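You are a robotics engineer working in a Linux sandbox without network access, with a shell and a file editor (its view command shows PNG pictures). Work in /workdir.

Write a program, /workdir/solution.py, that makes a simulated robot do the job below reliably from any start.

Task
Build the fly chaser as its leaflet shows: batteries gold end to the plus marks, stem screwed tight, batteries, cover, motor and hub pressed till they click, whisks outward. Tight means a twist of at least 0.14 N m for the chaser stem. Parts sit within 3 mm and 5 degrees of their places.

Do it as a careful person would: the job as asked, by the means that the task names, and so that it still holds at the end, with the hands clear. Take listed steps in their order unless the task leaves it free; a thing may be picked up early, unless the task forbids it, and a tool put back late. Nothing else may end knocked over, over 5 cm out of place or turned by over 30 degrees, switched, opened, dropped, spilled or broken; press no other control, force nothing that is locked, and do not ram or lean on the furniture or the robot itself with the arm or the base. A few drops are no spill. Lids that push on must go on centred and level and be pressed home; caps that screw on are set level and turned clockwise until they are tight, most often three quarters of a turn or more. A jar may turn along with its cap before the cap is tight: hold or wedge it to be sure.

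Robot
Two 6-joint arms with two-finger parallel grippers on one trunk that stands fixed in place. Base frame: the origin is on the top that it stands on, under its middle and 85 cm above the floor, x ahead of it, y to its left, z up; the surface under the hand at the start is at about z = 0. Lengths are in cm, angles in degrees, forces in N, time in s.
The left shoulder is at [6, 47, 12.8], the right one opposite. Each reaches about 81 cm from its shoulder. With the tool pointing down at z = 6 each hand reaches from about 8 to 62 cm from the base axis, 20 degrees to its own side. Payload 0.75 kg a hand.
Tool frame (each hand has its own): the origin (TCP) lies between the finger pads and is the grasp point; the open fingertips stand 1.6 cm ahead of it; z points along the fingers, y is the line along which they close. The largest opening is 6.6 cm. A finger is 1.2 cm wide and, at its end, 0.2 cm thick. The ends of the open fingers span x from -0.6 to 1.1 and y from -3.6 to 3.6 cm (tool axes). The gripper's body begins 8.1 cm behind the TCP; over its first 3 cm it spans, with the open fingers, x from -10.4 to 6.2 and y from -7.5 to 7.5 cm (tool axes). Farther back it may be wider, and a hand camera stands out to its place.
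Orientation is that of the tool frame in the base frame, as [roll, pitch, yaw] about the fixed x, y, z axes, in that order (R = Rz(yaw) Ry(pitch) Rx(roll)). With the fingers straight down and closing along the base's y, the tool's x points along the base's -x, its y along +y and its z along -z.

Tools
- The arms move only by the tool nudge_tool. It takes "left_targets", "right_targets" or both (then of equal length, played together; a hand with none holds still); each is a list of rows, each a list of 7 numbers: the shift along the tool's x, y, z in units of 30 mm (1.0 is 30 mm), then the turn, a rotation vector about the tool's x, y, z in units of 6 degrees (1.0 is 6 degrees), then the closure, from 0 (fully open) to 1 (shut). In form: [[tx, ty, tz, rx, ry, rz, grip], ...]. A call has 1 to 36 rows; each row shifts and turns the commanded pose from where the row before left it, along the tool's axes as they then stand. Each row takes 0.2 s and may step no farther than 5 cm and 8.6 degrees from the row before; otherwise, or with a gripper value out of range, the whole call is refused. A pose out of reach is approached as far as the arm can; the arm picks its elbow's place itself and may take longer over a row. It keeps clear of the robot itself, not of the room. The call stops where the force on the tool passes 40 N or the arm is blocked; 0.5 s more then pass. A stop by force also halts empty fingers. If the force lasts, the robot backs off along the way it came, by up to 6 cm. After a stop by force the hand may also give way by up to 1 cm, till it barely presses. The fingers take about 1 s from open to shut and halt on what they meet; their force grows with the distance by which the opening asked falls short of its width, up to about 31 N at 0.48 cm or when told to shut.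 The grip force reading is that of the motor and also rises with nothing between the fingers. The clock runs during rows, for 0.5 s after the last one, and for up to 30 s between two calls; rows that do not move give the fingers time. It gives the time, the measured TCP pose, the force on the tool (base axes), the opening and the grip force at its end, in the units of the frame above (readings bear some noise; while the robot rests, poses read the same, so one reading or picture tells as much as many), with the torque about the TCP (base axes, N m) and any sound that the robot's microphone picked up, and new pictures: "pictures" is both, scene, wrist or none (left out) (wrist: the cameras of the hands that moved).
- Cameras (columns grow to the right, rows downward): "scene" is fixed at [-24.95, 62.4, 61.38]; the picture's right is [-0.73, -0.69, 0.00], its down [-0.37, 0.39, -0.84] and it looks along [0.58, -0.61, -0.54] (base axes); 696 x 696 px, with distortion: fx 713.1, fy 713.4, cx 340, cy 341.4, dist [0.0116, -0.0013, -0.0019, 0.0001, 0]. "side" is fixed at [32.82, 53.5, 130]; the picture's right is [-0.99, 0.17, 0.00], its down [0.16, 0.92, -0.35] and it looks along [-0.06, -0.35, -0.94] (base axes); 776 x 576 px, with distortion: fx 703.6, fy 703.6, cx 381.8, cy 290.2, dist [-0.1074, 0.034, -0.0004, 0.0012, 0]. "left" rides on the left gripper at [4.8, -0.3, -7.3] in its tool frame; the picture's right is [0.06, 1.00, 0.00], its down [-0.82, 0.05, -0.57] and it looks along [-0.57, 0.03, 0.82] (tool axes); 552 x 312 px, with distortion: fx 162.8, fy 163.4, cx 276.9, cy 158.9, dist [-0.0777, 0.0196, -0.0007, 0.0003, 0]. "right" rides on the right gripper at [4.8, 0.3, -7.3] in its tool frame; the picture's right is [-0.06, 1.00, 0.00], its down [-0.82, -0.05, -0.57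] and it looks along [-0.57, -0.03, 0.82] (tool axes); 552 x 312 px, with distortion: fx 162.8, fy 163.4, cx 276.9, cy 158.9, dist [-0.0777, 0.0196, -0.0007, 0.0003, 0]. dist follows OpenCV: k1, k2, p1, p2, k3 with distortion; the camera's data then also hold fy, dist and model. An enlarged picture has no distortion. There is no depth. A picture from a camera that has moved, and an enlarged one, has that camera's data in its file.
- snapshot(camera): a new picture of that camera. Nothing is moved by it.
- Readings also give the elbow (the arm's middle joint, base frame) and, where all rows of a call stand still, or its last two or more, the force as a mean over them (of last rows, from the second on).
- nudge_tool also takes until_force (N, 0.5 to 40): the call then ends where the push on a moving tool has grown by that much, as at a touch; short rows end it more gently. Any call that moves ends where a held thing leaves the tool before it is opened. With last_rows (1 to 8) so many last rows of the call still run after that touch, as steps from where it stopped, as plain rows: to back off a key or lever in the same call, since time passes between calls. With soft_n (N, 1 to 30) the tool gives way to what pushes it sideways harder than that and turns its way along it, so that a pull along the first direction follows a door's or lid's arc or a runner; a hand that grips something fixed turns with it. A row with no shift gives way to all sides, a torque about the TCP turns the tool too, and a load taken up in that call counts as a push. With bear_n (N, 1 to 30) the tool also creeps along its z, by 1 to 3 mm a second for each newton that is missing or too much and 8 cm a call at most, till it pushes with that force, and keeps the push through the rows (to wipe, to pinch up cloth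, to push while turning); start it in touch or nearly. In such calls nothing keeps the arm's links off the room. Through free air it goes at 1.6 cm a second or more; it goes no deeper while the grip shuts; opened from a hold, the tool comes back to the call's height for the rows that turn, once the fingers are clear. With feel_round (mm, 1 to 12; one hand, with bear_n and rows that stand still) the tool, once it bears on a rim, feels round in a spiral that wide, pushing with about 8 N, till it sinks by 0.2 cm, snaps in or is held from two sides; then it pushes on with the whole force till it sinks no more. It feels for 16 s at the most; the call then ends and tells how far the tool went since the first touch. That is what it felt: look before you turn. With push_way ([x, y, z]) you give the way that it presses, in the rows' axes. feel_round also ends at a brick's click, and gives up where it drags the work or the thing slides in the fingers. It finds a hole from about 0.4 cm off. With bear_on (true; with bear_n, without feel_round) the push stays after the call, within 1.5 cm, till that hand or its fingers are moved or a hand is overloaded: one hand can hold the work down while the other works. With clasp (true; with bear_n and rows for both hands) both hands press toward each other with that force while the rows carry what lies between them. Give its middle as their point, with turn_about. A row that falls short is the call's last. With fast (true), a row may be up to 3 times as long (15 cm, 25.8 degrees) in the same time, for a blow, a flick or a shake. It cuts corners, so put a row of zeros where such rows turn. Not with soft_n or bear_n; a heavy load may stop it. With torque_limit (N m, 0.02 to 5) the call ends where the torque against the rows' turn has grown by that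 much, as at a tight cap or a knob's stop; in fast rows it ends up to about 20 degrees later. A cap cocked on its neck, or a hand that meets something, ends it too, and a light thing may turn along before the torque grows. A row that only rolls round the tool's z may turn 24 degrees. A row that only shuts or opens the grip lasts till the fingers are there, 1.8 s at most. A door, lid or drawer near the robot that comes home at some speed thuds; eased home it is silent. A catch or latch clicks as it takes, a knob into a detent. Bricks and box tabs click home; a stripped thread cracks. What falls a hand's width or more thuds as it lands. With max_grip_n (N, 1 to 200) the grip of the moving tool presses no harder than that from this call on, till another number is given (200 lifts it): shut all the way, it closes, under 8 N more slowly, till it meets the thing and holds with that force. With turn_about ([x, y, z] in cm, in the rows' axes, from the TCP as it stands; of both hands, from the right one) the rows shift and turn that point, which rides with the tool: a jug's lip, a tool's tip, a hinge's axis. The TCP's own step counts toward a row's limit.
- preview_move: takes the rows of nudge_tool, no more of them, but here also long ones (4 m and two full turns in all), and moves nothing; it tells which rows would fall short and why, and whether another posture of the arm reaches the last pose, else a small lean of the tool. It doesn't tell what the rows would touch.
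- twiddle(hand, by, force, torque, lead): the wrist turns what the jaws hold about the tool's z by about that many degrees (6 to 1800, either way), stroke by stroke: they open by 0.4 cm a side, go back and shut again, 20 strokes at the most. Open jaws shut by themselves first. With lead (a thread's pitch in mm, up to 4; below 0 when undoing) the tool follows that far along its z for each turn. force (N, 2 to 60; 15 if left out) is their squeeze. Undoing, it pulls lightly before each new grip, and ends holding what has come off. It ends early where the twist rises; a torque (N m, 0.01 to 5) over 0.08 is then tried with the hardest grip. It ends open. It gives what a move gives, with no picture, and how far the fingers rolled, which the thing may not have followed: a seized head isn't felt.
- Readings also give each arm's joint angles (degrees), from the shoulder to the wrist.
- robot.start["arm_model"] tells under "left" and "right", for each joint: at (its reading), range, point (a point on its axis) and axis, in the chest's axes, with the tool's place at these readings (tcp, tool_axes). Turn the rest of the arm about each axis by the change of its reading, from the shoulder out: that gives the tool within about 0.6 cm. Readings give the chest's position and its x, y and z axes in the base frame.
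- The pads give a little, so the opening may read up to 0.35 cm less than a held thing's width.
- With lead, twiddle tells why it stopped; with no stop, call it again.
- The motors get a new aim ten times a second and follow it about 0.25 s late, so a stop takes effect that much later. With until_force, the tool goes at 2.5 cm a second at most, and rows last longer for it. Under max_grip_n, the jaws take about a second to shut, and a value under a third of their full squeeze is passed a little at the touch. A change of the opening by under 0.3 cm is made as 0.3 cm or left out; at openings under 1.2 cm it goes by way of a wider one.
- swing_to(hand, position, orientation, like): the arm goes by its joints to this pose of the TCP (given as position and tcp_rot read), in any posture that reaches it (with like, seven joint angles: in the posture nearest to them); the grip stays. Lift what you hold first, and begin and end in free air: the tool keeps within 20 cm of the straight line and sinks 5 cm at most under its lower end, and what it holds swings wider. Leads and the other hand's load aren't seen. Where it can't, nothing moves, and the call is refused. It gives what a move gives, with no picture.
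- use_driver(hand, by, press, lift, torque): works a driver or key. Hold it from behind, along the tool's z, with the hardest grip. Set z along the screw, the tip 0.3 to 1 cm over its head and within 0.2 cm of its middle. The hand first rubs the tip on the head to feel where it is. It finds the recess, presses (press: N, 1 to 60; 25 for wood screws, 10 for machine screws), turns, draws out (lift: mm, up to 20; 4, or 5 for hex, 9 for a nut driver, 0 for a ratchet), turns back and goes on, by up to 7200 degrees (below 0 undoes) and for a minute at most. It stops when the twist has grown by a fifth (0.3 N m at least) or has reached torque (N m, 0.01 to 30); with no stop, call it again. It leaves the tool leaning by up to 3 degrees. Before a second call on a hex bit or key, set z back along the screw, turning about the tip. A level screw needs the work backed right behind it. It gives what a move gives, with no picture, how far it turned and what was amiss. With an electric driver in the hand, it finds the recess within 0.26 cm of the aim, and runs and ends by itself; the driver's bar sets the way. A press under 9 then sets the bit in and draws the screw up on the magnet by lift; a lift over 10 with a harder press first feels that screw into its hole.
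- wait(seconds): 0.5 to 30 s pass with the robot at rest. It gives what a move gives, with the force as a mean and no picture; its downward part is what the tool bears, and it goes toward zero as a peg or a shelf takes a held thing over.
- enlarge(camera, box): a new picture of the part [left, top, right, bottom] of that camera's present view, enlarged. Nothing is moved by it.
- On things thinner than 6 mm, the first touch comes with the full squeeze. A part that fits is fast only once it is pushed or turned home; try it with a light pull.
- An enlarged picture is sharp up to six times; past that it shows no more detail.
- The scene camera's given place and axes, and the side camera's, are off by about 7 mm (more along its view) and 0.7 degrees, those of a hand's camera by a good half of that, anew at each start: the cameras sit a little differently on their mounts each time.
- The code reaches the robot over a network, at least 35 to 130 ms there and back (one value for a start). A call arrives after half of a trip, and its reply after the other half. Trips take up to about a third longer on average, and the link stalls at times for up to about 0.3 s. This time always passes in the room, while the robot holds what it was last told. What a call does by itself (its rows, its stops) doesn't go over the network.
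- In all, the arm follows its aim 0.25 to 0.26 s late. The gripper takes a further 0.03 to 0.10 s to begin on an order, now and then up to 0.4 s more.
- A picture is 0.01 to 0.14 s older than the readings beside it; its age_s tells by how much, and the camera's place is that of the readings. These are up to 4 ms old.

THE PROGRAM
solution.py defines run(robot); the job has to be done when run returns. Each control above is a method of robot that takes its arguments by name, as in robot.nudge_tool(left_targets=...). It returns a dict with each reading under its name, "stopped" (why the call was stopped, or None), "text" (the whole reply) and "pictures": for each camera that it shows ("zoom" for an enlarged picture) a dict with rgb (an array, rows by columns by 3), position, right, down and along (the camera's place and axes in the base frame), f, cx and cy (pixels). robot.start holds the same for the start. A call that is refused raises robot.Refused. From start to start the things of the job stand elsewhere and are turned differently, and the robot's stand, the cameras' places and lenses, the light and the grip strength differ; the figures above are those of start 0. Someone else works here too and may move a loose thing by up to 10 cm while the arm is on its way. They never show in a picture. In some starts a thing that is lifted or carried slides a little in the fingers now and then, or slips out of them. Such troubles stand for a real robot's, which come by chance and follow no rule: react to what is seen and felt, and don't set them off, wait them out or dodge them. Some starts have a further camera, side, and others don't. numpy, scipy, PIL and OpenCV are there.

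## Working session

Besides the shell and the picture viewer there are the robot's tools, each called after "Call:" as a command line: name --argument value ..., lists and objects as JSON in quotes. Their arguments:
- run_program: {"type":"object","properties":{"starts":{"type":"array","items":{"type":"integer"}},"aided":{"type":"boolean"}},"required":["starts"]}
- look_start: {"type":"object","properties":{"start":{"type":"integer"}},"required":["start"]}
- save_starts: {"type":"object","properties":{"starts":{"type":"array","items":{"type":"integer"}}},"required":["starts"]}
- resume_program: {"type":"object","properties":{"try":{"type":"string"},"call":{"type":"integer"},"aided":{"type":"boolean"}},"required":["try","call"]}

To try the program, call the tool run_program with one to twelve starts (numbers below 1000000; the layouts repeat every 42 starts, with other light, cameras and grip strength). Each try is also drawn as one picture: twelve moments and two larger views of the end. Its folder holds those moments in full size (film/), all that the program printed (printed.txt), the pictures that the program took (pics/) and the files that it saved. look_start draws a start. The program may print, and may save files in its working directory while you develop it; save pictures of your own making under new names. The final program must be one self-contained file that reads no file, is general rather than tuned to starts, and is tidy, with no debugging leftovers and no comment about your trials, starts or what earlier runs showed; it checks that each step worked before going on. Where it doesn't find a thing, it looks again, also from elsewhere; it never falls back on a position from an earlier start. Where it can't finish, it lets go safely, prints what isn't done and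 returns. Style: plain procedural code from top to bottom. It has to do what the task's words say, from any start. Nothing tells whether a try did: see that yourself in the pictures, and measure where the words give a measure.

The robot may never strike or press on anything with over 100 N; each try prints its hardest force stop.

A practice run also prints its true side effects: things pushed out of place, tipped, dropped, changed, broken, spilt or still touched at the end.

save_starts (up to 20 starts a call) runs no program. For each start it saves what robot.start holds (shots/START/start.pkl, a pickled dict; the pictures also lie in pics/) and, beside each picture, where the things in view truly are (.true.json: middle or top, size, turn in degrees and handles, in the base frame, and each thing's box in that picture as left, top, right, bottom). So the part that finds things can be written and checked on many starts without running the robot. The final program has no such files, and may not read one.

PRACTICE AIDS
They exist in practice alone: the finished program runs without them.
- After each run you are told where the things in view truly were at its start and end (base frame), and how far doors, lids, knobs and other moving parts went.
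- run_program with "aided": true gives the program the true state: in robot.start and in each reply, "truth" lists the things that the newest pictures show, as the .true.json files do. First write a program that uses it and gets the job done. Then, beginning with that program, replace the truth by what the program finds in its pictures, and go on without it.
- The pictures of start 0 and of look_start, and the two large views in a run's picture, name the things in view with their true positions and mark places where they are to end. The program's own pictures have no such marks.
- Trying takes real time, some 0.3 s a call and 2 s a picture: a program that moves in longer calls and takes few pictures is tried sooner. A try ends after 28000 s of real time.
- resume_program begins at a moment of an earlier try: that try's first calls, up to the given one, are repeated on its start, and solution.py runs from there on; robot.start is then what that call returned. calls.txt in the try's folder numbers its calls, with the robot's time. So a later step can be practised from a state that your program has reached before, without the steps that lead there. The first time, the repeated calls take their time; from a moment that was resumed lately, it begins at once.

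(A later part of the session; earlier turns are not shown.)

```bash
cd /workdir; cat src/d_arm.py src/e_move.py
```

```text
# ---------------------------------------------------------------------------
# The arms: kinematics and clearance
# ---------------------------------------------------------------------------

HANDS = ('left', 'right')
OTHER = dict(left='right', right='left')
SHOULDER = dict(left=np.array([6, 47, 12.8]), right=np.array([6, -47, 12.8]))
SIGNS = dict(left=np.array([-1, 1, 1, -1, 1, -1]), right=np.ones(6))
LOWEST, HIGHEST = np.array([-175, -104, 2, -175, -105, -175]), np.array([175, 70, 178, 175, 126, 175])
UPPER_ARM, FOREARM, HAND_LENGTH = np.array([5.955, 0, 30]), 30.0, 19.98
MOUNTS = dict(left=pose(rot([-28.05, -26.48, 83.54]), (4.77, -0.27, -7.37)),
              right=pose(rot([-26.78, -28.58, 90.17]), (4.8, 0.27, -7.37)))
FULL_OPENING = 6.6


def hinge(axis, degrees):
    """Turns about the axis with this number, as a stack of poses."""
    i, j = (axis + 1) % 3, (axis + 2) % 3
    T = np.zeros(np.shape(degrees) + (4, 4)) + np.eye(4)
    T[..., i, i] = T[..., j, j] = np.cos(np.radians(degrees))
    T[..., j, i] = np.sin(np.radians(degrees))
    T[..., i, j] = -T[..., j, i]
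    return T


def links(hand, joints):
    """The poses of upper arm, forearm and tool, for one set of joint angles or many."""
    a = np.moveaxis(joints * SIGNS[hand], -1, 0)
    upper = shift(SHOULDER[hand]) @ hinge(2, a[0]) @ hinge(1, a[1])
    fore = upper @ shift(UPPER_ARM) @ hinge(1, a[2])
    return upper, fore, fore @ shift(FOREARM * Z) @ hinge(2, a[3]) @ hinge(1, a[4]) @ hinge(2, a[5]) @ shift(HAND_LENGTH * Z)


def tool_at(hand, joints):
    return links(hand, joints)[2]


def joints_for(hand, T, near=None):
    """Joint angles for tool poses, with the wrist least twisted or nearest to a posture; nan where out of reach."""
    x, y, z = np.moveaxis(T[..., :3, 3] - HAND_LENGTH * T[..., :3, 2] - SHOULDER[hand], -1, 0)
    upper, kink = norm(UPPER_ARM), np.arctan2(UPPER_ARM[0], UPPER_ARM[2])
    cos = (x ** 2 + y ** 2 + z ** 2 - upper ** 2 - FOREARM ** 2) / (2 * upper * FOREARM)
    bend = np.arccos(np.where(abs(cos) < 1, cos, np.nan))
    lean = np.arctan2(np.hypot(x, y), z) - np.arctan2(FOREARM * np.sin(bend), upper + FOREARM * cos)
    arm = np.degrees([np.arctan2(y, x), lean - kink, bend + kink])
    M = hinge(1, -arm[1] - arm[2]) @ hinge(2, -arm[0]) @ T
    both = [np.stack([*arm, *np.degrees([np.arctan2(k * M[..., 1, 2], k * M[..., 0, 2]), k * np.arccos(M[..., 2, 2].clip(-1, 1)),
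                                         np.arctan2(k * M[..., 2, 1], -k * M[..., 2, 0])])], -1) * SIGNS[hand] for k in BOTH]
    cost = [abs(q[..., 3:4]) if near is None else abs(q - near)[..., 3:5].sum(-1, keepdims=True) for q in both]
    return np.where(cost[0] < cost[1], *both)


def joint_room(joints):
    """Degrees that a posture keeps from the joints' stops and from the straight elbow."""
    room = np.minimum(np.minimum(joints - LOWEST, HIGHEST - joints).min(-1), joints[..., 2] - 22)
    return np.nan_to_num(room, nan=-99)


def ball_row(a, b, radius, count):
    return np.column_stack([np.linspace(a, b, count), np.full(count, radius)])


FINGER_BALLS = np.concatenate([ball_row((x0, y, z), (x1, y, z), r, 4) for x0, x1, y, z, r in (
    (-0.4, 0.85, 0.1, 1.48, 0.1), (-0.4, 0.9, 0.18, 1.0, 0.17), (-0.4, 0.9, 0.3, 0.45, 0.26), (-0.45, 0.9, 0.47, -0.2, 0.36),
    (-0.6, 0.95, 0.7, -1.0, 0.5), (-0.8, 1.05, 0.97, -2.0, 0.65), (-1.1, 1.4, 1.3, -3.2, 0.85), (-1.6, 1.7, 1.6, -4.8, 1.15),
    (-0.7, 0.7, 1.9, -6.8, 1.4))])
HAND_BALLS = np.concatenate([
    ball_row((-1.0, -6.1, -9.3), (-1.0, 6.1, -9.3), 1.7, 7), ball_row((1.0, -6.1, -9.3), (1.0, 6.1, -9.3), 1.7, 7),
    ball_row((0, 0, -12.2), (0, 0, -20), 3.5, 4), ball_row((3.2, 0, -9), (5, 0, -8), 1.3, 2),
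    ball_row((-6.7, -1.2, -12), (-6.7, 1.2, -12), 1.9, 2), ball_row((-8.9, -1.2, -10.8), (-8.9, 1.2, -10.8), 1.9, 2),
    ball_row((-4, 0, -12), (-4, 0, -12), 1.8, 1)])
FOREARM_BALLS = np.concatenate([ball_row((0, 0, 0), (0, 0, 0), 5, 1), ball_row((0, 0, 4), (0, 0, 27), 3.9, 7)])
UPPER_BALLS = ball_row((0, 0, 14), (0, 0, 30), 3.6, 5)
FINGERS = 2 * len(FINGER_BALLS)


def carried(T, balls):
    """Balls, given in the frame of a pose or of a stack of poses, in the world."""
    middles = balls[:, :3] @ np.swapaxes(T[..., :3, :3], -1, -2) + T[..., None, :3, 3]
    return np.concatenate([middles, np.broadcast_to(balls[:, 3:], middles.shape[:-1] + (1,))], -1)


def hand_balls(opening):
    return np.concatenate([(FINGER_BALLS + [0, opening / 2, 0, 0]) * [1, k, 1, 1] for k in BOTH] + [HAND_BALLS])


def arm_balls(hand, joints, tool_balls):
    """Balls that cover an arm, beginning with those that ride on its tool."""
    upper, fore, tool = links(hand, joints)
    return np.concatenate([carried(tool, tool_balls), carried(fore, FOREARM_BALLS), carried(upper, UPPER_BALLS)], -2)


def off_box(points, low, high):
    out = np.maximum(low - points, points - high)
    return norm(np.maximum(out, 0)) + np.minimum(out.max(-1), 0)


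def clearance(balls, bodies, most=4.0):
    """How far each ball is from the bodies, less the leeway that a body asks for."""
    flat = balls.reshape(-1, 4).astype(np.float32)
    room = np.full(len(flat), most, np.float32)
    for body in bodies:
        radii = flat[:, 3] + np.float32(body.get('leeway', 0))
        if 'balls' in body:
            local, middles = flat[:, :3], body['balls'][:, :3]
            rows = np.flatnonzero(off_box(local, middles.min(0) - 5, middles.max(0) + 5) - radii < room)
            apart = cdist(local[rows], middles) - body['balls'][:, 3]
            room[rows] = np.minimum(room[rows], apart.min(1) - radii[rows])
            continue
        bounds = body['shape']['bounds']
        local = apply(inv(body['T']), flat[:, :3]).astype(np.float32)
        near = np.flatnonzero(off_box(local, bounds[:, 0].min(0), bounds[:, 1].max(0)) - radii < room)
        for (low, high), planes in zip(bounds, body['shape']['planes']) if len(near) else ():
            apart = off_box(local[near], low, high) - radii[near]
            close = apart < room[near]
            rows = near[close]
            outside = (local[rows] @ planes[:, :3].T + planes[:, 3]).max(1) - radii[rows]
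            room[rows] = np.minimum(room[rows], np.maximum(apart[close], outside))
    return room.reshape(balls.shape[:-1])


# ---------------------------------------------------------------------------
# Moving.  Poses and postures are the true ones: the readings plus the offsets found by calibration.
# ---------------------------------------------------------------------------

STICTION = np.array([0.24, 0.58, 0.46, 0.12, 0.08, 0.3])
STIFFNESS = np.array([1.2, 3.7, 3.2, 1.1, 1.3, 0.4])
NIMBLE = np.array([0.1, 0.08, 0.2, 1, 1, 0])
DOWN = rot(180 * Y)
HOME = {hand: joints_for(hand, pose(DOWN, (24, 0.8 * SHOULDER[hand][1], 30))) for hand in HANDS}
state = {}


class Trouble(Exception):
    """A step did not work."""


def begin(robot):
    state.clear()
    state.update(robot=robot, reading=robot.start, stirred=False, doubt=0, heard='', things=[], empty=[], random=np.random.default_rng(0))
    for hand in HANDS:
        state[hand] = dict(offsets=np.zeros(6), mount=MOUNTS[hand].copy(), closure=0.0, held=None, command=None, way=np.zeros(6))


def read_tool(hand):
    reading = state['reading']
    return pose(Rotation.from_euler('xyz', reading[hand + '_tcp_rot'], degrees=True).as_matrix(), reading[hand + '_position'])


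def read_joints(hand):
    """The joint readings, sharpened by the finer reading of the tool's place."""
    joints = np.delete(state['reading'][hand + '_joint angles'], 2)
    miss = read_tool(hand)[:3, 3] - tool_at(hand, joints)[:3, 3]
    return joints + np.linalg.lstsq(jacobian(hand, joints)[:3], miss, rcond=0.05)[0]


def jacobian(hand, joints, point=(0, 0, 0)):
    """The shift of a point on the tool, and the tool's turn, per degree of each joint."""
    T = tool_at(hand, joints) @ shift(point)
    return np.column_stack([gap(T, near @ shift(point)) for near in tool_at(hand, joints + 0.01 * np.eye(6))]) / 0.01


def posture(hand):
    return read_joints(hand) + state[hand]['offsets']


def tool(hand):
    return tool_at(hand, posture(hand))


def opening(hand):
    return state['reading'][hand + '_opening']


def call(control, **arguments):
    """Uses a control of the robot and keeps the readings, and the places of held things, up to date."""
    before = {hand: read_joints(hand) for hand in HANDS}
    try:
        reply = getattr(state['robot'], control)(**arguments)
    except state['robot'].Refused as refusal:
        raise Trouble(f'the robot refused: {refusal}')
    state['reading'], state['stirred'] = reply, control != 'wait'
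    state['heard'] = state['heard'] + (reply.get('heard') or '')
    if reply['stopped'] or reply.get('heard'): note(control, extra(reply))  # debug
    for hand in HANDS:
        arm, went = state[hand], read_joints(hand) - before[hand]
        arm['way'] = np.where(abs(went) > 0.12, np.sign(went), arm['way'])
        if reply['stopped']:
            arm['command'] = None
    for hand in HANDS:
        body = state[hand]['held']
        if body is not None:
            body['T'] = tool(hand) @ body['in_hand']
            if opening(hand) < body['width'] - 0.7 or f'({hand} hand): the held thing left' in (reply['stopped'] or ''):
                state[hand]['held'], body['lost'] = None, True
                raise Trouble(f"the {body['name']} slipped out of the fingers")
    return reply


def sag(hand, joints):
    """How far the arm's weight pulls each joint off its command."""
    return 1.18 * jacobian(hand, joints, -HAND_LENGTH * Z)[2] + 1.05 * jacobian(hand, joints)[2] * [0, 0, 0, 1, 1, 0]


def swing(hand, joints):
    """Goes to a posture along a straight line in joint space; by rows where the robot might choose another posture."""
    now = posture(hand)
    command = joints - state[hand]['offsets'] + sag(hand, joints) + STICTION * np.clip(joints - now, -1, 1)
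    T = tool_at(hand, command)
    if min(joints[4], now[4]) > 10 and abs(joints[3]) < 100:
        with suppress(Trouble):
            reply = call('swing_to', hand=hand, position=T[:3, 3].tolist(), like=np.insert(command, 2, 0).tolist(),
                         orientation=Rotation.from_matrix(T[:3, :3]).as_euler('xyz', degrees=True).tolist())
            state[hand]['command'] = None if reply['stopped'] else command
            return reply
    poses = tool_at(hand, np.linspace(command_of(hand), command, 13))
    count = int(12 * max(max(norm(step[:3]) / 3.5, norm(step[3:]) / 7) for step in map(gap, poses, poses[1:]))) + 2
    for commands in np.array_split(np.linspace(command_of(hand), command, count + 1)[1:], count // 36 + 1):
        reply = send(hand, commands)
        if reply['stopped']:
            break
    return reply


def command_of(hand):
    """The joint angles that the arm is told to hold; after a stop they are the measured ones."""
    if state[hand]['command'] is None:
        state[hand]['command'] = read_joints(hand)
    return state[hand]['command']


def send(hand, commands, **options):
    """Runs through commanded joint angles, one row for each."""
    arm = state[hand]
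    poses = tool_at(hand, np.vstack([command_of(hand), commands]))
    steps = np.linalg.inv(poses[:-1]) @ poses[1:]
    rows = [[*(D[:3, 3] / 3).tolist(), *(rotvec(D) / 6).tolist(), arm['closure']] for D in steps]
    arm['way'] = np.clip(arm['way'] + (commands[-1] - arm['command']) / STICTION, -1, 1)
    arm['command'] = commands[-1]
    return call('nudge_tool', pictures='none', **{hand + '_targets': rows}, **options)


def follow(hand, postures, **options):
    """Follows postures closely: each joint's command leads by its stiction in the way that it is going."""
    arm = state[hand]
    now = last = posture(hand)
    way, commands = arm['way'], []
    for joints in postures:
        going = abs(joints - last) > 0.08
        way, last = np.where(going, np.sign(joints - last), way), np.where(going, joints, last)
        commands.append(command_of(hand) + joints - now + STICTION * (way - arm['way']))
    return send(hand, np.array(commands), **options)


def lean(hand, force, point, rows=4):
    """Adds a force, in N, to what a point on the tool presses with: each joint is strained by its share."""
    torques = np.degrees(force @ jacobian(hand, posture(hand), point)[:3]) / 100
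    return send(hand, command_of(hand) + np.linspace(0, torques / STIFFNESS, rows + 1)[1:])


def relax(hand):
    """Takes the strain out of an arm that presses or pulls."""
    if state[hand]['command'] is not None:
        joints = read_joints(hand)
        send(hand, np.linspace(state[hand]['command'], joints + sag(hand, joints), 5)[1:])
        state[hand]['way'] = np.zeros(6)


def line_of(A, B, pace):
    """Evenly spaced poses from A, which is left out, to B."""
    step = gap(A, B)
    count = int(min(max(norm(step[:3]) / pace, norm(step[3:]) / 6), 35)) + 1
    return np.array([moved(A, step * k / count) for k in range(1, count + 1)])


def glide(hand, T, pace=1.5, **options):
    """Moves the tool along a straight line, by so many cm a row."""
    postures = joints_for(hand, line_of(tool(hand), T, pace), posture(hand))
    if joint_room(postures).min() < 0:
        raise Trouble('the way is out of reach')
    return follow(hand, postures, **options)


def miss_of(hand, T, point):
    return gap(tool(hand) @ shift(point), T @ shift(point))


def settle(hand, T, point=(0, 0, 0), within=0.15):
    """Glides to a pose and makes up for what the soft joints fall short by."""
    glide(hand, T, 0.8)
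    for _ in range(3):
        miss = miss_of(hand, T, point)
        if norm(miss[:3]) < 2 * within and norm(miss[3:]) < 0.9:
            break
        follow(hand, [joints_for(hand, T, posture(hand))])


def creep(hand, T, point, way, within, most=0.8, tries=8):
    """Inches along a way till a point on the tool is as far as at pose T, while the light wrist joints steer it.

    The command runs only so many cm ahead of the tool; so many more steps may only steer.  Returns whether it got there."""
    across, lead = np.eye(3) - np.outer(way, way), 0.0
    miss = miss_of(hand, T, point)[:3]
    while tries > 0 and (miss @ way > 0.08 or norm(across @ miss) > within):
        stride = 0.2 if miss @ way > 0.08 and lead < most else 0.0
        J = jacobian(hand, posture(hand), point)
        step = np.linalg.solve(J, np.r_[stride * way, 0, 0, 0])
        if norm(across @ miss) > 0.06 or not stride:
            step += NIMBLE * np.linalg.lstsq(across @ J[:3] * NIMBLE, 0.6 * unit(across @ miss) * min(norm(across @ miss), 0.3))[0]
        trace.append((round(miss @ way * 100), *(across @ miss * 100)[:2].round().astype(int).tolist()))  # debug
        if send(hand, [command_of(hand) + step])['stopped']:
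            raise Trouble(f'the {hand} hand was stopped')
        before, miss = miss, miss_of(hand, T, point)[:3]
        lead, tries = max(lead + stride + (miss - before) @ way, 0), tries - (1 if not stride else 0.1)
    note('creep', *['%d:%d,%d' % t for t in trace], miss); trace.clear()  # debug
    return miss @ way <= 0.08


def grip(hand, width):
    arm = state[hand]
    arm['closure'] = float(np.clip(1 - width / FULL_OPENING, 0, 1))
    return call('nudge_tool', pictures='none', **{hand + '_targets': [[0.0] * 6 + [arm['closure']]]})


def things_but(*left_out):
    return [body for body in state['things'] if not any(body is other for other in left_out)]


def arm_body(hand):
    return dict(balls=arm_balls(hand, posture(hand), hand_balls(opening(hand))))


def obstacles(hand, *left_out):
    return things_but(state[hand]['held'], *left_out) + [arm_body(OTHER[hand])]


def tool_balls(hand):
    balls, held = hand_balls(opening(hand)), state[hand]['held']
    return balls if held is None else np.vstack([balls, carried(held['in_hand'], held['shape']['skin'])])


def room_at(hand, postures, bodies, balls=None):
    """The clearance of the arm, and of what it holds, at postures."""
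    return clearance(arm_balls(hand, postures, tool_balls(hand) if balls is None else balls), bodies).min(-1)


def strides(hand, a, b, length):
    """How many pieces a joint move must be cut into for no part of the arm to go farther than a length in each."""
    return int(abs(b - a) @ [0.9, 0.9, 0.7, 0.3, 0.4, 0.22] / length) + 1


def route(hand, goal, margin=2.8):
    """Postures, joined by straight joint moves, that lead clear of everything to the goal."""
    start, bodies, balls = posture(hand), obstacles(hand), tool_balls(hand)
    ends = room_at(hand, np.array([start, goal]), bodies, balls)
    for count in (0, 30, 120, 300) if ends[1] > 0.2 else ():
        seeds = np.array([start, goal, (start + goal) / 2, HOME[hand]])
        vias = seeds[np.arange(count) % 4] + state['random'].normal(size=(count, 6)) * [14, 14, 14, 25, 25, 25] - [0, 10, 0, 0, 0, 0]
        vias = vias[(joint_room(vias) > 3) & (vias[:, 2] < 140)]
        nodes = np.vstack([start, goal, vias[room_at(hand, vias, bodies, balls) > margin] if count else vias])
        cost = cdist(*[nodes * [1, 1, 1, 0.5, 0.6, 0.3]] * 2) + 20
        free = set()
        for _ in range(150):
            far, before = dijkstra(cost, indices=1, return_predecessors=True)
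            if np.isinf(far[0]):
                break
            path = [0]
            while path[-1] != 1:
                path.append(before[path[-1]])
            for a, b in zip(path, path[1:]):
                if (a, b) not in free:
                    way = np.linspace(nodes[a], nodes[b], strides(hand, nodes[a], nodes[b], 3) + 1)
                    apart = norm(tool_at(hand, way)[:, None, :3, 3] - tool_at(hand, nodes[:2])[:, :3, 3])
                    needed = np.minimum((ends - 0.3 + 0.15 * apart).min(1), margin)
                    if (room_at(hand, way, bodies, balls) < needed).any():
                        cost[a, b] = cost[b, a] = np.inf
                        break
                    free.add((a, b))
            else:
                return nodes[path]
    raise Trouble(f'no free way for the {hand} arm')


def travel(hand, goal):
    """Takes the arm to a posture by a free way."""
    path = route(hand, goal)
    for a, b in zip(path, path[1:]):
        places = tool_at(hand, np.linspace(a, b, 9))[:, :3, 3]
        count = int(max(norm(np.diff(places, axis=0)).sum() / 28, (places[[0, -1], 2].min() - places[:, 2].min()) / 2.5)) + 1
        for joints in np.linspace(a, b, count + 1)[1:]:
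            if swing(hand, joints)['stopped']:
                raise Trouble(f'the {hand} arm was stopped on its way')


def park(hand):
    if abs(posture(hand) - HOME[hand]).max() > 4:
        travel(hand, HOME[hand])
```

```bash
cd /workdir; cat src/c_fit.py src/f_look.py
```

```text
# ---------------------------------------------------------------------------
# Fitting the shapes to the edges in pictures
# ---------------------------------------------------------------------------

def project(view, points):
    """Pixels and depths of world points in a view."""
    c = apply(inv(view['T']), points)
    depth = c[..., 2]
    return c[..., :2] / np.maximum(depth, 0.3)[..., None] * view['f'] + view['c'], depth


def rays(view, pixels):
    """World directions through pixels, scaled to a depth of 1."""
    d = (np.asarray(pixels, float) - view['c']) / view['f']
    return np.concatenate([d, np.ones_like(d[..., :1])], -1) @ view['T'][:3, :3].T


def in_picture(view, pixels, margin=0):
    height, width = view['rgb'].shape[:2]
    return ((pixels > margin) & (pixels < [width - 1 - margin, height - 1 - margin])).all(-1)


def likeness(rgb, paint):
    """How well colours suit a paint, from 0 to 1."""
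    r, g, b = np.moveaxis(rgb.astype(np.float32), -1, 0)
    top = np.maximum(np.maximum(r, g), b)
    scale = top + 12
    vivid = (top - np.minimum(np.minimum(r, g), b)) / scale
    if paint == TEAL:
        return ramp((np.minimum(g, b) - r) / scale, 0.08, 0.24) * ramp(abs(g - b) / scale, 0.36, 0.22) * ramp(top, 18, 40)
    if paint == RED:
        return ramp((r - g - 1.5 * np.maximum(g - b, 0)) / scale, 0.12, 0.34) * ramp((b - g) / scale, 0.17, 0.08)
    if paint == PINK:
        return ramp((r - g) / scale, 0.1, 0.26) * ramp((b - g) / scale, 0.02, 0.11) * ramp(top, 25, 55)
    if paint == BLUE:
        return ramp((b - np.maximum(r, g)) / scale, 0.1, 0.3)
    if paint == GOLD:
        return ramp((g - b) / scale, 0.2, 0.42) * ramp((r - g) / scale, -0.05, 0.05) * ramp(top, 25, 60)
    if paint == BLACK:
        return ramp(top, 125, 65) * ramp(vivid * scale, 55, 25)
    if paint == WHITE:
        return ramp(top, 45, 120) * ramp(vivid, 0.42, 0.22)
    if paint == WOOD:
        return ramp((r - b) / scale, 0.1, 0.24) * ramp((g - b) / scale, 0.04, 0.12) * ramp((r - g) / scale, 0.0, 0.07)
    if paint == GREEN:
        return ramp((g - np.maximum(r, b)) / scale, 0.1, 0.25)
    if paint == HOLE:
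        return ramp(top, 190, 110)
    return np.full(top.shape, 0.6, np.float32)


def cast(shape, T, origin, directions):
    """Where rays first meet a shape: their depths and the solids that they meet."""
    origin = apply(inv(T), origin)
    directions = (directions @ T[:3, :3]).astype(np.float32)
    depth = np.full(len(directions), np.inf)
    solid = np.full(len(directions), -1)
    facing = np.zeros((len(directions), 3))
    to_balls = shape['balls'][:, :3] - origin
    along = unit(directions) @ to_balls.T
    near = norm(to_balls) ** 2 - along ** 2 < shape['balls'][:, 3] ** 2
    for k in np.flatnonzero(near.any(0)):
        rows, planes = np.flatnonzero(near[:, k]), shape['planes'][k]
        slope = directions[rows] @ planes[:, :3].T + np.float32(1e-9)
        t = (-planes[:, 3] - planes[:, :3] @ origin).astype(np.float32) / slope
        enter = np.where(slope < 0, t, -np.inf)
        face = enter.argmax(1)
        enter = enter[np.arange(len(rows)), face]
        hit = (enter < np.where(slope > 0, t, np.inf).min(1)) & (enter > 0) & (enter < depth[rows])
        depth[rows[hit]], solid[rows[hit]], facing[rows[hit]] = enter[hit], k, planes[face[hit], :3]
    return depth, solid, facing @ T[:3, :3].T


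def cast_all(bodies, origin, directions):
    """Depth, paint and surface normal of what rays meet first among the bodies."""
    depth = np.full(len(directions), np.inf)
    paint = np.full(len(directions), NOTHING)
    facing = np.zeros((len(directions), 3))
    for body in bodies:
        d, solid, n = cast(body['shape'], body['T'], origin, directions)
        hit = d < depth
        depth[hit], paint[hit], facing[hit] = d[hit], body['shape']['paint'][solid[hit]], n[hit]
    return depth, paint, facing


def outline(view, body, bodies, count):
    """Points on a body's visible edges, with the paints on both sides of them."""
    shape, T, eye = body['shape'], body['T'], view['T'][:3, 3]
    ends = shape['points'][shape['edges']]
    front = np.einsum('ijk,ik->ij', shape['sides'], apply(inv(T), eye) - ends[:, 0]) > 0
    edge = np.flatnonzero((front[:, 0] != front[:, 1]) | (front.all(1) & shape['sharp']))
    px, depth = project(view, apply(T, ends[edge]))
    size = np.array(view['rgb'].shape[1::-1])
    length = norm(np.diff(np.clip(px, 0, size), axis=1)[:, 0]).clip(0, 1e4) * (depth.min(1) > 1)
    full = norm(px[:, 1] - px[:, 0]).clip(0, 4000) * (length > 0)
    spacing = max(length.sum() / count, 2.5)
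    marks = np.arange(spacing / 2, full.sum(), spacing)
    which = np.searchsorted(np.cumsum(full), marks)
    part = (np.cumsum(full)[which] - marks) / full[which]
    edge, across = edge[which], unit(px[which, 1] - px[which, 0]) @ [[0, 1], [-1, 0]]
    local = ends[edge, 0] + part[:, None] * (ends[edge, 1] - ends[edge, 0])
    px, depth = project(view, apply(T, local))
    keep = in_picture(view, px, 4)
    edge, part, across, local, px, depth = (a[keep] for a in (edge, part, across, local, px, depth))
    looks = rays(view, np.concatenate([px, px - 2 * across, px + 2 * across]))
    d, paint, facing = (np.split(a, 3) for a in cast_all(bodies, eye, looks))
    same = paint[1] == paint[2]
    with np.errstate(invalid='ignore'):
        crease = (np.sum(facing[1] * facing[2], 1) < 0.6) | (abs(d[1] - d[2]) > 0.8)
    keep = (d[0] > depth - 0.04) & (~same | (crease & (paint[1] != NOTHING) & (paint[1] != BLACK)))
    keep &= (paint[1] != HIDDEN) & (paint[2] != HIDDEN)
    return dict(edge=edge[keep], part=part[keep], local=local[keep], px=px[keep], across=across[keep],
                paints=np.column_stack(paint[1:])[keep], spacing=spacing)


def edge_scores(view, line, reach):
    """Adds to an outline where, and how clearly, fitting edges lie across it."""
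    steps = np.arange(-reach - 4, reach + 5)
    grid = line['px'][:, None] + steps[None, :, None] * line['across'][:, None]
    along = (line['across'] @ [[0, 1], [-1, 0]])[:, None]
    colour = sum(cv2.remap(view['rgb'], (grid + k * along).astype(np.float32), None, cv2.INTER_LINEAR,
                           borderMode=cv2.BORDER_REPLICATE) for k in (-1, 0, 1)) / 3
    change = norm(colour[:, 2:] - colour[:, :-2])
    before, here, after = change[:, 2:-4], change[:, 3:-3], change[:, 4:-2]
    sides = (colour[:, 1:-7] + colour[:, 2:-6]) / 2, (colour[:, 6:-2] + colour[:, 7:-1]) / 2
    score = (here > before) * (here >= after) * here ** 2 / (here ** 2 + (6 + 0.05 * norm(colour[:, 4:-4])) ** 2)
    for k in (0, 1):
        own, other = line['paints'][:, k], line['paints'][:, 1 - k]
        for paint in np.unique(own[own != NOTHING]):
            rows = own == paint
            score[rows] *= 0.03 + 0.97 * likeness(sides[k][rows], paint)
            rows &= (other != paint) & (other != HOLE)
            score[rows] *= 1 - (0.85 if paint in PLAIN else 0.3) * likeness(sides[1 - k][rows], paint)
    score[line['paints'][:, 0] == line['paints'][:, 1]] *= 0.5
    line['score'] = score
    line['offset'] = steps[4:-4] + np.clip(0.5 * (after - before) / (2 * here - before - after + 1e-6), -0.5, 0.5)


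def pull(view, body, line, blur):
    """How far each outline point is from the picture's edge, and how sure that is."""
    world = apply(body['T'], line['local'])
    px, depth = project(view, world)
    off = line['offset'] - np.sum((px - line['px']) * line['across'], 1)[:, None]
    weight = line['score'] * np.exp(-0.5 * (off / blur) ** 2)
    weight *= weight / (weight.max(1, keepdims=True) + 1e-9)
    total = weight.sum(1)
    slope = np.column_stack([line['across'] * view['f'], -np.sum(line['across'] * (px - view['c']), 1)])
    slope = slope / np.maximum(depth, 1)[:, None] @ view['T'][:3, :3].T
    return (weight * off).sum(1) / (total + 1e-9), total / (total + 0.25), slope, world


def spread(shift_cm, turn_deg, R=np.eye(3)):
    """The information matrix of a pose that is known to so many cm and degrees along the axes of R."""
    both = np.kron(np.eye(2), R)
    return both @ np.diag(np.r_[np.ones(3) * shift_cm, np.ones(3) * turn_deg] ** -2.0) @ both.T


def fit(views, bodies, reach=12, rigs=(), count=260):
    """Moves the bodies that have an 'info', and the rigs that carry the views, till edges and shapes agree.

    Bodies with 'used' take part, the others only hide things.  Each used body gets a 'match' from 0 to 1."""
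    used = [b for b in bodies if b.get('used', 'info' in b)]
    free = [b for b in bodies if 'info' in b] + list(rigs)
    slot = {id(node): slice(6 * k, 6 * k + 6) for k, node in enumerate(free)}
    priors = [node.get('prior', node['T']) for node in free]
    mounts = [inv(v['rig']['T']) @ v['T'] if id(v.get('rig')) in slot else None for v in views]
    lines, H = [], np.zeros((6 * len(free),) * 2)
    for width in [w for w in (reach, reach // 2) if w > 7] + [6, 4]:
        lines = [(v, b, outline(v, b, bodies + v.get('hiders', []), count)) for v in views for b in used]
        lines = [entry for entry in lines if len(entry[2]['px']) > 3]
        for view, body, line in lines:
            edge_scores(view, line, width)
        for blur in np.geomspace(width / 2, max(width / 6, 0.9), 5 if free else 0):
            H, push = np.zeros((6 * len(free),) * 2), np.zeros(6 * len(free))
            for view, body, line in lines:
                error, weight, slope, world = pull(view, body, line, blur)
                J = np.zeros((len(error), len(push)))
                for node, sign in ((body, 1), (view.get('rig'), -1)):
                    if id(node) in slot:
                        J[:, slot[id(node)]] = sign * np.c_[slope, np.radians(np.cross(world - node['T'][:3, 3], slope))]
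                weight = weight / (0.6 * blur) ** 2 / np.sqrt(max(weight.sum() / 12, 1))
                H += J.T @ (J * weight[:, None])
                push += J.T @ (error * weight)
            for node, prior in zip(free, priors):
                H[slot[id(node)], slot[id(node)]] += node['info']
                push[slot[id(node)]] += node['info'] @ gap(node['T'], prior)
            step = np.linalg.solve(H, push)
            for node in free:
                node['T'] = moved(node['T'], step[slot[id(node)]])
            for view, mount in zip(views, mounts):
                if mount is not None:
                    view['T'] = view['rig']['T'] @ mount
    for body in used:
        sure = [pull(v, b, line, 1.2)[1] for v, b, line in lines if b is body]
        body['seen'] = sum(map(len, sure))
        body['proof'] = sum((pull(v, b, line, 1.2)[1] - 0.33).sum() * line['spacing'] for v, b, line in lines if b is body)
        body['match'] = np.mean(np.concatenate(sure)) / 0.8 if sure else 0.0
    for node in free:
        node['cov'] = np.linalg.inv(H)[slot[id(node)], slot[id(node)]]
    return lines


def sight_map(view, bodies):
    """Which pixels are not covered by the fingers or by these bodies."""
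    height, width = view['rgb'].shape[:2]
    grid = np.mgrid[2:width:5, 2:height:5].T
    depth = cast_all(bodies + view.get('hiders', []), view['T'][:3, 3], rays(view, grid.reshape(-1, 2)))[0]
    free = cv2.erode(np.isinf(depth).reshape(grid.shape[:2]).astype(np.uint8), np.ones((3, 3)))
    return np.pad(cv2.resize(free, (width - 2, height - 2), interpolation=cv2.INTER_NEAREST), 1)


def nearness_maps(view, radius):
    """For each pixel, whether each paint, and an edge of each of 8 directions, is near."""
    if radius not in view['maps']:
        dx, dy = (cv2.Sobel(view['rgb'], cv2.CV_32F, *d, scale=0.25) for d in ((1, 0), (0, 1)))
        xx, xy, yy = (dx * dx).sum(2), (dx * dy).sum(2), (dy * dy).sum(2)
        power = np.hypot(xx - yy, 2 * xy)
        strength = power / (power + (7 + 0.05 * norm(view['rgb'])) ** 2)
        bins = np.arctan2(2 * xy, xx - yy) * 4 / np.pi
        layers = [likeness(view['rgb'], paint) for paint in range(PAINTS)]
        layers += [strength * (abs((bins - k + 4) % 8 - 4) < 0.8) for k in range(8)]
        disc = cv2.getStructuringElement(cv2.MORPH_ELLIPSE, (2 * radius + 1,) * 2)
        layers = np.array([cv2.blur(cv2.dilate((255 * layer).astype(np.uint8), disc), (radius | 1,) * 2) for layer in layers])
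        layers[[NOTHING, HIDDEN, STEEL, HOLE]] = 255
        view['maps'][radius] = layers
    return view['maps'][radius]


def disc_of(radius, step, plane=(X, Y)):
    grid = np.mgrid[-radius:radius + step / 2:step, -radius:radius + step / 2:step].reshape(2, -1).T
    return grid[norm(grid) <= radius + step / 2] @ np.array(plane)


def search(views, shape, poses, shifts, slack=0.35):
    """Tries a shape at these poses, each with all the shifts.  Returns the best score and shifted pose for each."""
    found = []
    for T in poses:
        body, total, count = dict(shape=shape, T=T), np.zeros(len(shifts)), np.full(len(shifts), 10.0)
        for view in views:
            line = outline(view, body, [body], 60)
            if len(line['px']) < 5:
                continue
            points = apply(inv(view['T']) @ T, line['local']).astype(np.float32)
            maps = nearness_maps(view, 2 ** int(np.clip(np.log2(slack * view['f'] / np.median(points[:, 2])) + 0.5, 0, 4)))
            x, y, z = points.T[:, :, None] + (shifts @ view['T'][:3, :3]).T[:, None].astype(np.float32)
            _, height, width = maps.shape
            zoom = np.float32(view['f']) / np.maximum(z, 1)
            cell = (y * zoom + np.float32(view['c'][1] + 0.5)).clip(0, height - 1).astype(np.int32) * width
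            cell += (x * zoom + np.float32(view['c'][0] + 0.5)).clip(0, width - 1).astype(np.int32)
            bins = PAINTS + np.rint(np.arctan2(*line['across'].T[::-1]) * 8 / np.pi).astype(int) % 8
            edge, left, right = (maps.take(cell + (layer * height * width)[:, None]) for layer in (bins, *line['paints'].T))
            shown = view['open'].take(cell)
            total += ((edge * shown).astype(np.float32) * left * right).sum(0) / 255 ** 3
            count += 0.25 * len(cell) + 0.75 * shown.sum(0)
        best = np.argmax(total / count)
        found.append((total[best] / count[best], shift(shifts[best]) @ T))
    return found


# ---------------------------------------------------------------------------
# Taking pictures with the hands' cameras
# ---------------------------------------------------------------------------

def hand_shape(hand):
    """The fingers and the body of a gripper, as they hide things from the other hand's camera."""
    solids = finger_solids(opening(hand), HIDDEN) + [(HIDDEN, box(2.8, 7.6, (-11, -7.8))), (HIDDEN, lathe([(3.5, -11), (3.5, -22)], n=8))]
    return dict(shape=make_shape(solids), T=tool(hand))


def picture(hand, middle=None, half_width=None):
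    """An enlarged picture about a pixel of the hand's camera, or its whole view."""
    if state['stirred']:
        call('wait', seconds=0.5)
    size = np.array(state['robot'].start['pictures'][hand]['rgb'].shape[1::-1])
    half = size / 2 if half_width is None else np.clip(half_width, size[0] / 12, size[0] / 2) * size / size[0]
    middle = np.clip(size / 2 if middle is None else middle, half, size - half)
    frame = np.r_[middle - half, middle + half].round().astype(int).tolist()
    shot = state['robot'].enlarge(camera=hand, box=frame)['pictures']['zoom']
    view = dict(hand=hand, joints=read_joints(hand), f=shot['f'], c=np.array([shot['cx'], shot['cy']]),
                rgb=cv2.GaussianBlur(shot['rgb'].astype(np.float32), (0, 0), 0.7), maps={},
                hiders=[dict(shape=make_shape(finger_solids(opening(hand), HIDDEN))), hand_shape(OTHER[hand])])
    return dict(place_view(view), open=sight_map(view, []))


def place_view(view):
    """Puts a view where the calibration says that it was taken from."""
    arm = state[view['hand']]
    T = tool_at(view['hand'], view['joints'] + arm['offsets'])
    view['T'], view['hiders'][0]['T'] = T @ arm['mount'], T
    return view


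def lens(hand, T):
    shot = state['robot'].start['pictures'][hand]
    return dict(T=T @ state[hand]['mount'], f=shot['f'], c=np.array([shot['cx'], shot['cy']]), rgb=shot['rgb'])


def close_up(hand, points, slack):
    """A picture that is filled by these points and some cm about them."""
    camera = lens(hand, tool(hand))
    px, depth = project(camera, points)
    low, high = px.min(0), px.max(0)
    half = (high - low) / 2 + slack * camera['f'] / max(depth.mean(), 3)
    return picture(hand, (low + high) / 2, max(half[0], half[1] * camera['rgb'].shape[1] / camera['rgb'].shape[0]))


def corners_of(body):
    return apply(body['T'], body['shape']['points'])


def viewpoints(hand, point, distances, steepness, count=900):
    """Postures from which the camera sees a point past the fingers, and the directions that it looks in."""
    random, mount = state['random'], state[hand]['mount']
    dip, bearing = np.radians(random.uniform(*steepness, count)), random.uniform(0, 2 * np.pi, count)
    looks = np.column_stack([np.cos(dip) * np.cos(bearing), np.cos(dip) * np.sin(bearing), -np.sin(dip)])
    ahead = unit(np.column_stack([random.uniform(-0.35, 0.35, count), random.uniform(-0.52, -0.36, count), np.ones(count)]))
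    ahead = ahead @ mount[:3, :3].T
    R = frames(random.normal(size=(count, 3)), looks) @ np.swapaxes(frames(X, ahead), 1, 2)
    T = np.zeros((count, 4, 4)) + np.eye(4)
    T[:, :3, :3], T[:, :3, 3] = R, point - random.uniform(*distances, count)[:, None] * looks - R @ mount[:3, 3]
    postures = joints_for(hand, T, posture(hand))
    keep = np.flatnonzero((joint_room(postures) > 6) & (abs(postures[:, 3]) < 110) & (postures[:, 2] < 140))
    keep = keep[room_at(hand, postures[keep], obstacles(hand)) > 3.2]
    return postures[keep], looks[keep]


def effort(hand, postures):
    return norm((postures - posture(hand)) * [1, 1, 1, 0.6, 0.6, 0.4])


def share_in_sight(hand, joints, points, bodies):
    """The share of the points that the hand's camera would see from a posture."""
    T, other = tool_at(hand, joints), arm_body(OTHER[hand])['balls'][FINGERS + 14:]
    camera = lens(hand, T)
    eye, fingers = camera['T'][:3, 3], dict(shape=make_shape(finger_solids(opening(hand), HIDDEN)), T=T)
    passing = cdist(np.linspace(eye, points.mean(0), 12), other[:, :3]) - other[:, 3]
    clear = (cast_all(bodies + [fingers, hand_shape(OTHER[hand])], eye, points - eye)[0] > 0.97) & in_picture(camera, project(camera, points)[0], 6)
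    return clear.mean() * (passing.min() > 0.5)


def look_at(hand, points, bodies, earlier=(), distances=(14, 22), steepness=(45, 85), slack=2.0, across=None, most_hidden=0.35):
    """Takes a close-up of points from where these bodies do not hide them, and from another side than in earlier views."""
    middle = points.mean(0)
    for farther in (0, 8, 16):
        postures, looks = viewpoints(hand, middle, np.add(distances, farther), steepness)
        cost = effort(hand, postures)
        for view in earlier:
            cost += 6 * np.maximum(45 - angle(looks, middle - view['T'][:3, 3]), 0)
        if across is not None:
            cost += 150 * abs(looks @ across)
        best = np.argsort(cost)[:20]
        hidden = np.array([1 - share_in_sight(hand, joints, points, bodies) for joints in postures[best]])
        if len(best) and hidden.min() < most_hidden:
            travel(hand, postures[best[np.argmin(cost[best] + 400 * hidden)]])
            return close_up(hand, points, slack)
    raise Trouble(f'the {hand} camera finds no free view')


# ---------------------------------------------------------------------------
# Calibration: the cameras' seats from the fingers, the joints' offsets from sightings of things that lie still
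# ---------------------------------------------------------------------------

def find_mount(hand):
    view = picture(hand, (277, 159), 125)
    view['rig'] = rig = dict(T=MOUNTS[hand].copy(), info=spread(0.3, 0.4))
    view['T'], view['hiders'] = rig['T'].copy(), []
    fingers = dict(shape=make_shape(finger_solids(FULL_OPENING, BLACK)), T=np.eye(4), used=True)
    for reach in (30, 8):
        fit([view], [fingers], reach, [rig])
    if fingers['match'] < 0.6:
        return False
    state[hand]['mount'] = state[hand]['seat'] = rig['T']
    return True


def sighting(view, body, doubt):
    """Where the camera was with respect to a body, if the body shows well within so many cm of its place."""
    shown, view = dict(shape=body['shape'], T=body['T'], used=True), dict(view)
    if doubt > 0.6:
        poses = [moved(body['T'], np.r_[0, 0, 0, 0, 0, k * doubt]) for k in (-1, 0, 1)]
        shown['T'] = max(search([view], body['shape'], poses, disc_of(doubt, 0.3)), key=lambda found: found[0])[1]
    view['rig'] = rig = dict(T=view['T'], info=spread(3, 6))
    for reach in (16, 7):
        fit([view], [shown], reach, [rig])
    if shown['match'] < 0.42 or shown['seen'] < 60:
        return []
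    root = np.linalg.cholesky(np.linalg.inv(rig['cov'] + np.linalg.inv(spread(0.04, 0.08)))).T
    return [dict(hand=view['hand'], joints=view['joints'], body=body, camera=inv(shown['T']) @ view['T'], root=root)]


def lever(arm):
    """Turns a small move of a rigid thing about one point into the same move about a point that lies so far from it."""
    return np.block([[np.eye(3), np.radians(np.cross(np.eye(3), arm).T)], [np.zeros((3, 3)), np.eye(3)]])


def solve_offsets(sightings, marks):
    """Finds the offsets, mounts and poses of the marks that explain the sightings best.  Returns each sighting's misfit."""
    doubts = np.r_[[0.7, 0.5, 0.5, 2.5, 2.5, 2.5, 0.015, 0.015, 0.03, 0.3, 0.3, 0.3] * 2, [6] * 6 * len(marks)]
    for softness in (1000, 100, 30, 10, 5, 4, 4, 4):
        x = np.concatenate([np.r_[state[hand]['offsets'], gap(np.eye(4), state[hand]['mount'] @ inv(state[hand]['seat']))]
                            for hand in HANDS] + [np.zeros(6)] * len(marks))
        rows, errors, misfits = [np.diag(1 / doubts)], [x / doubts], []
        for s in sightings:
            arm, J = state[s['hand']], np.zeros((6, len(x)))
            T = tool_at(s['hand'], s['joints'] + arm['offsets'])
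            camera = T @ arm['mount']
            i, j = 12 * HANDS.index(s['hand']), 24 + 6 * [mark is s['body'] for mark in marks].index(True)
            J[:, i:i + 6] = jacobian(s['hand'], s['joints'] + arm['offsets'], arm['mount'][:3, 3])
            J[:, i + 6:i + 12] = lever((camera - T)[:3, 3]) @ np.kron(np.eye(2), T[:3, :3])
            J[:, j:j + 6] = -lever((camera - s['body']['T'])[:3, 3])
            error = s['root'] @ gap(s['body']['T'] @ s['camera'], camera)
            weight = (1 + (norm(error) / softness) ** 2) ** -0.5
            rows, errors, misfits = rows + [weight * s['root'] @ J], errors + [weight * error], misfits + [norm(error)]
        for k, mark in enumerate(marks):
            if mark['name'] == 'board':
                rows.append(np.eye(len(x))[26 + 6 * k:29 + 6 * k] / 0.05)
                errors.append(np.r_[mark['T'][2, 3], rotvec(mark['T'])[:2]] / 0.05)
        step = -np.linalg.lstsq(np.vstack(rows), np.concatenate(errors), rcond=None)[0]
        for hand, part in zip(HANDS, step[:24].reshape(2, 12)):
            state[hand]['offsets'] = state[hand]['offsets'] + part[:6]
            state[hand]['mount'] = moved(np.eye(4), part[6:]) @ state[hand]['mount']
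        for mark, part in zip(marks, step[24:].reshape(-1, 6)):
            mark['T'] = moved(mark['T'], part)
    return np.array(misfits)
```

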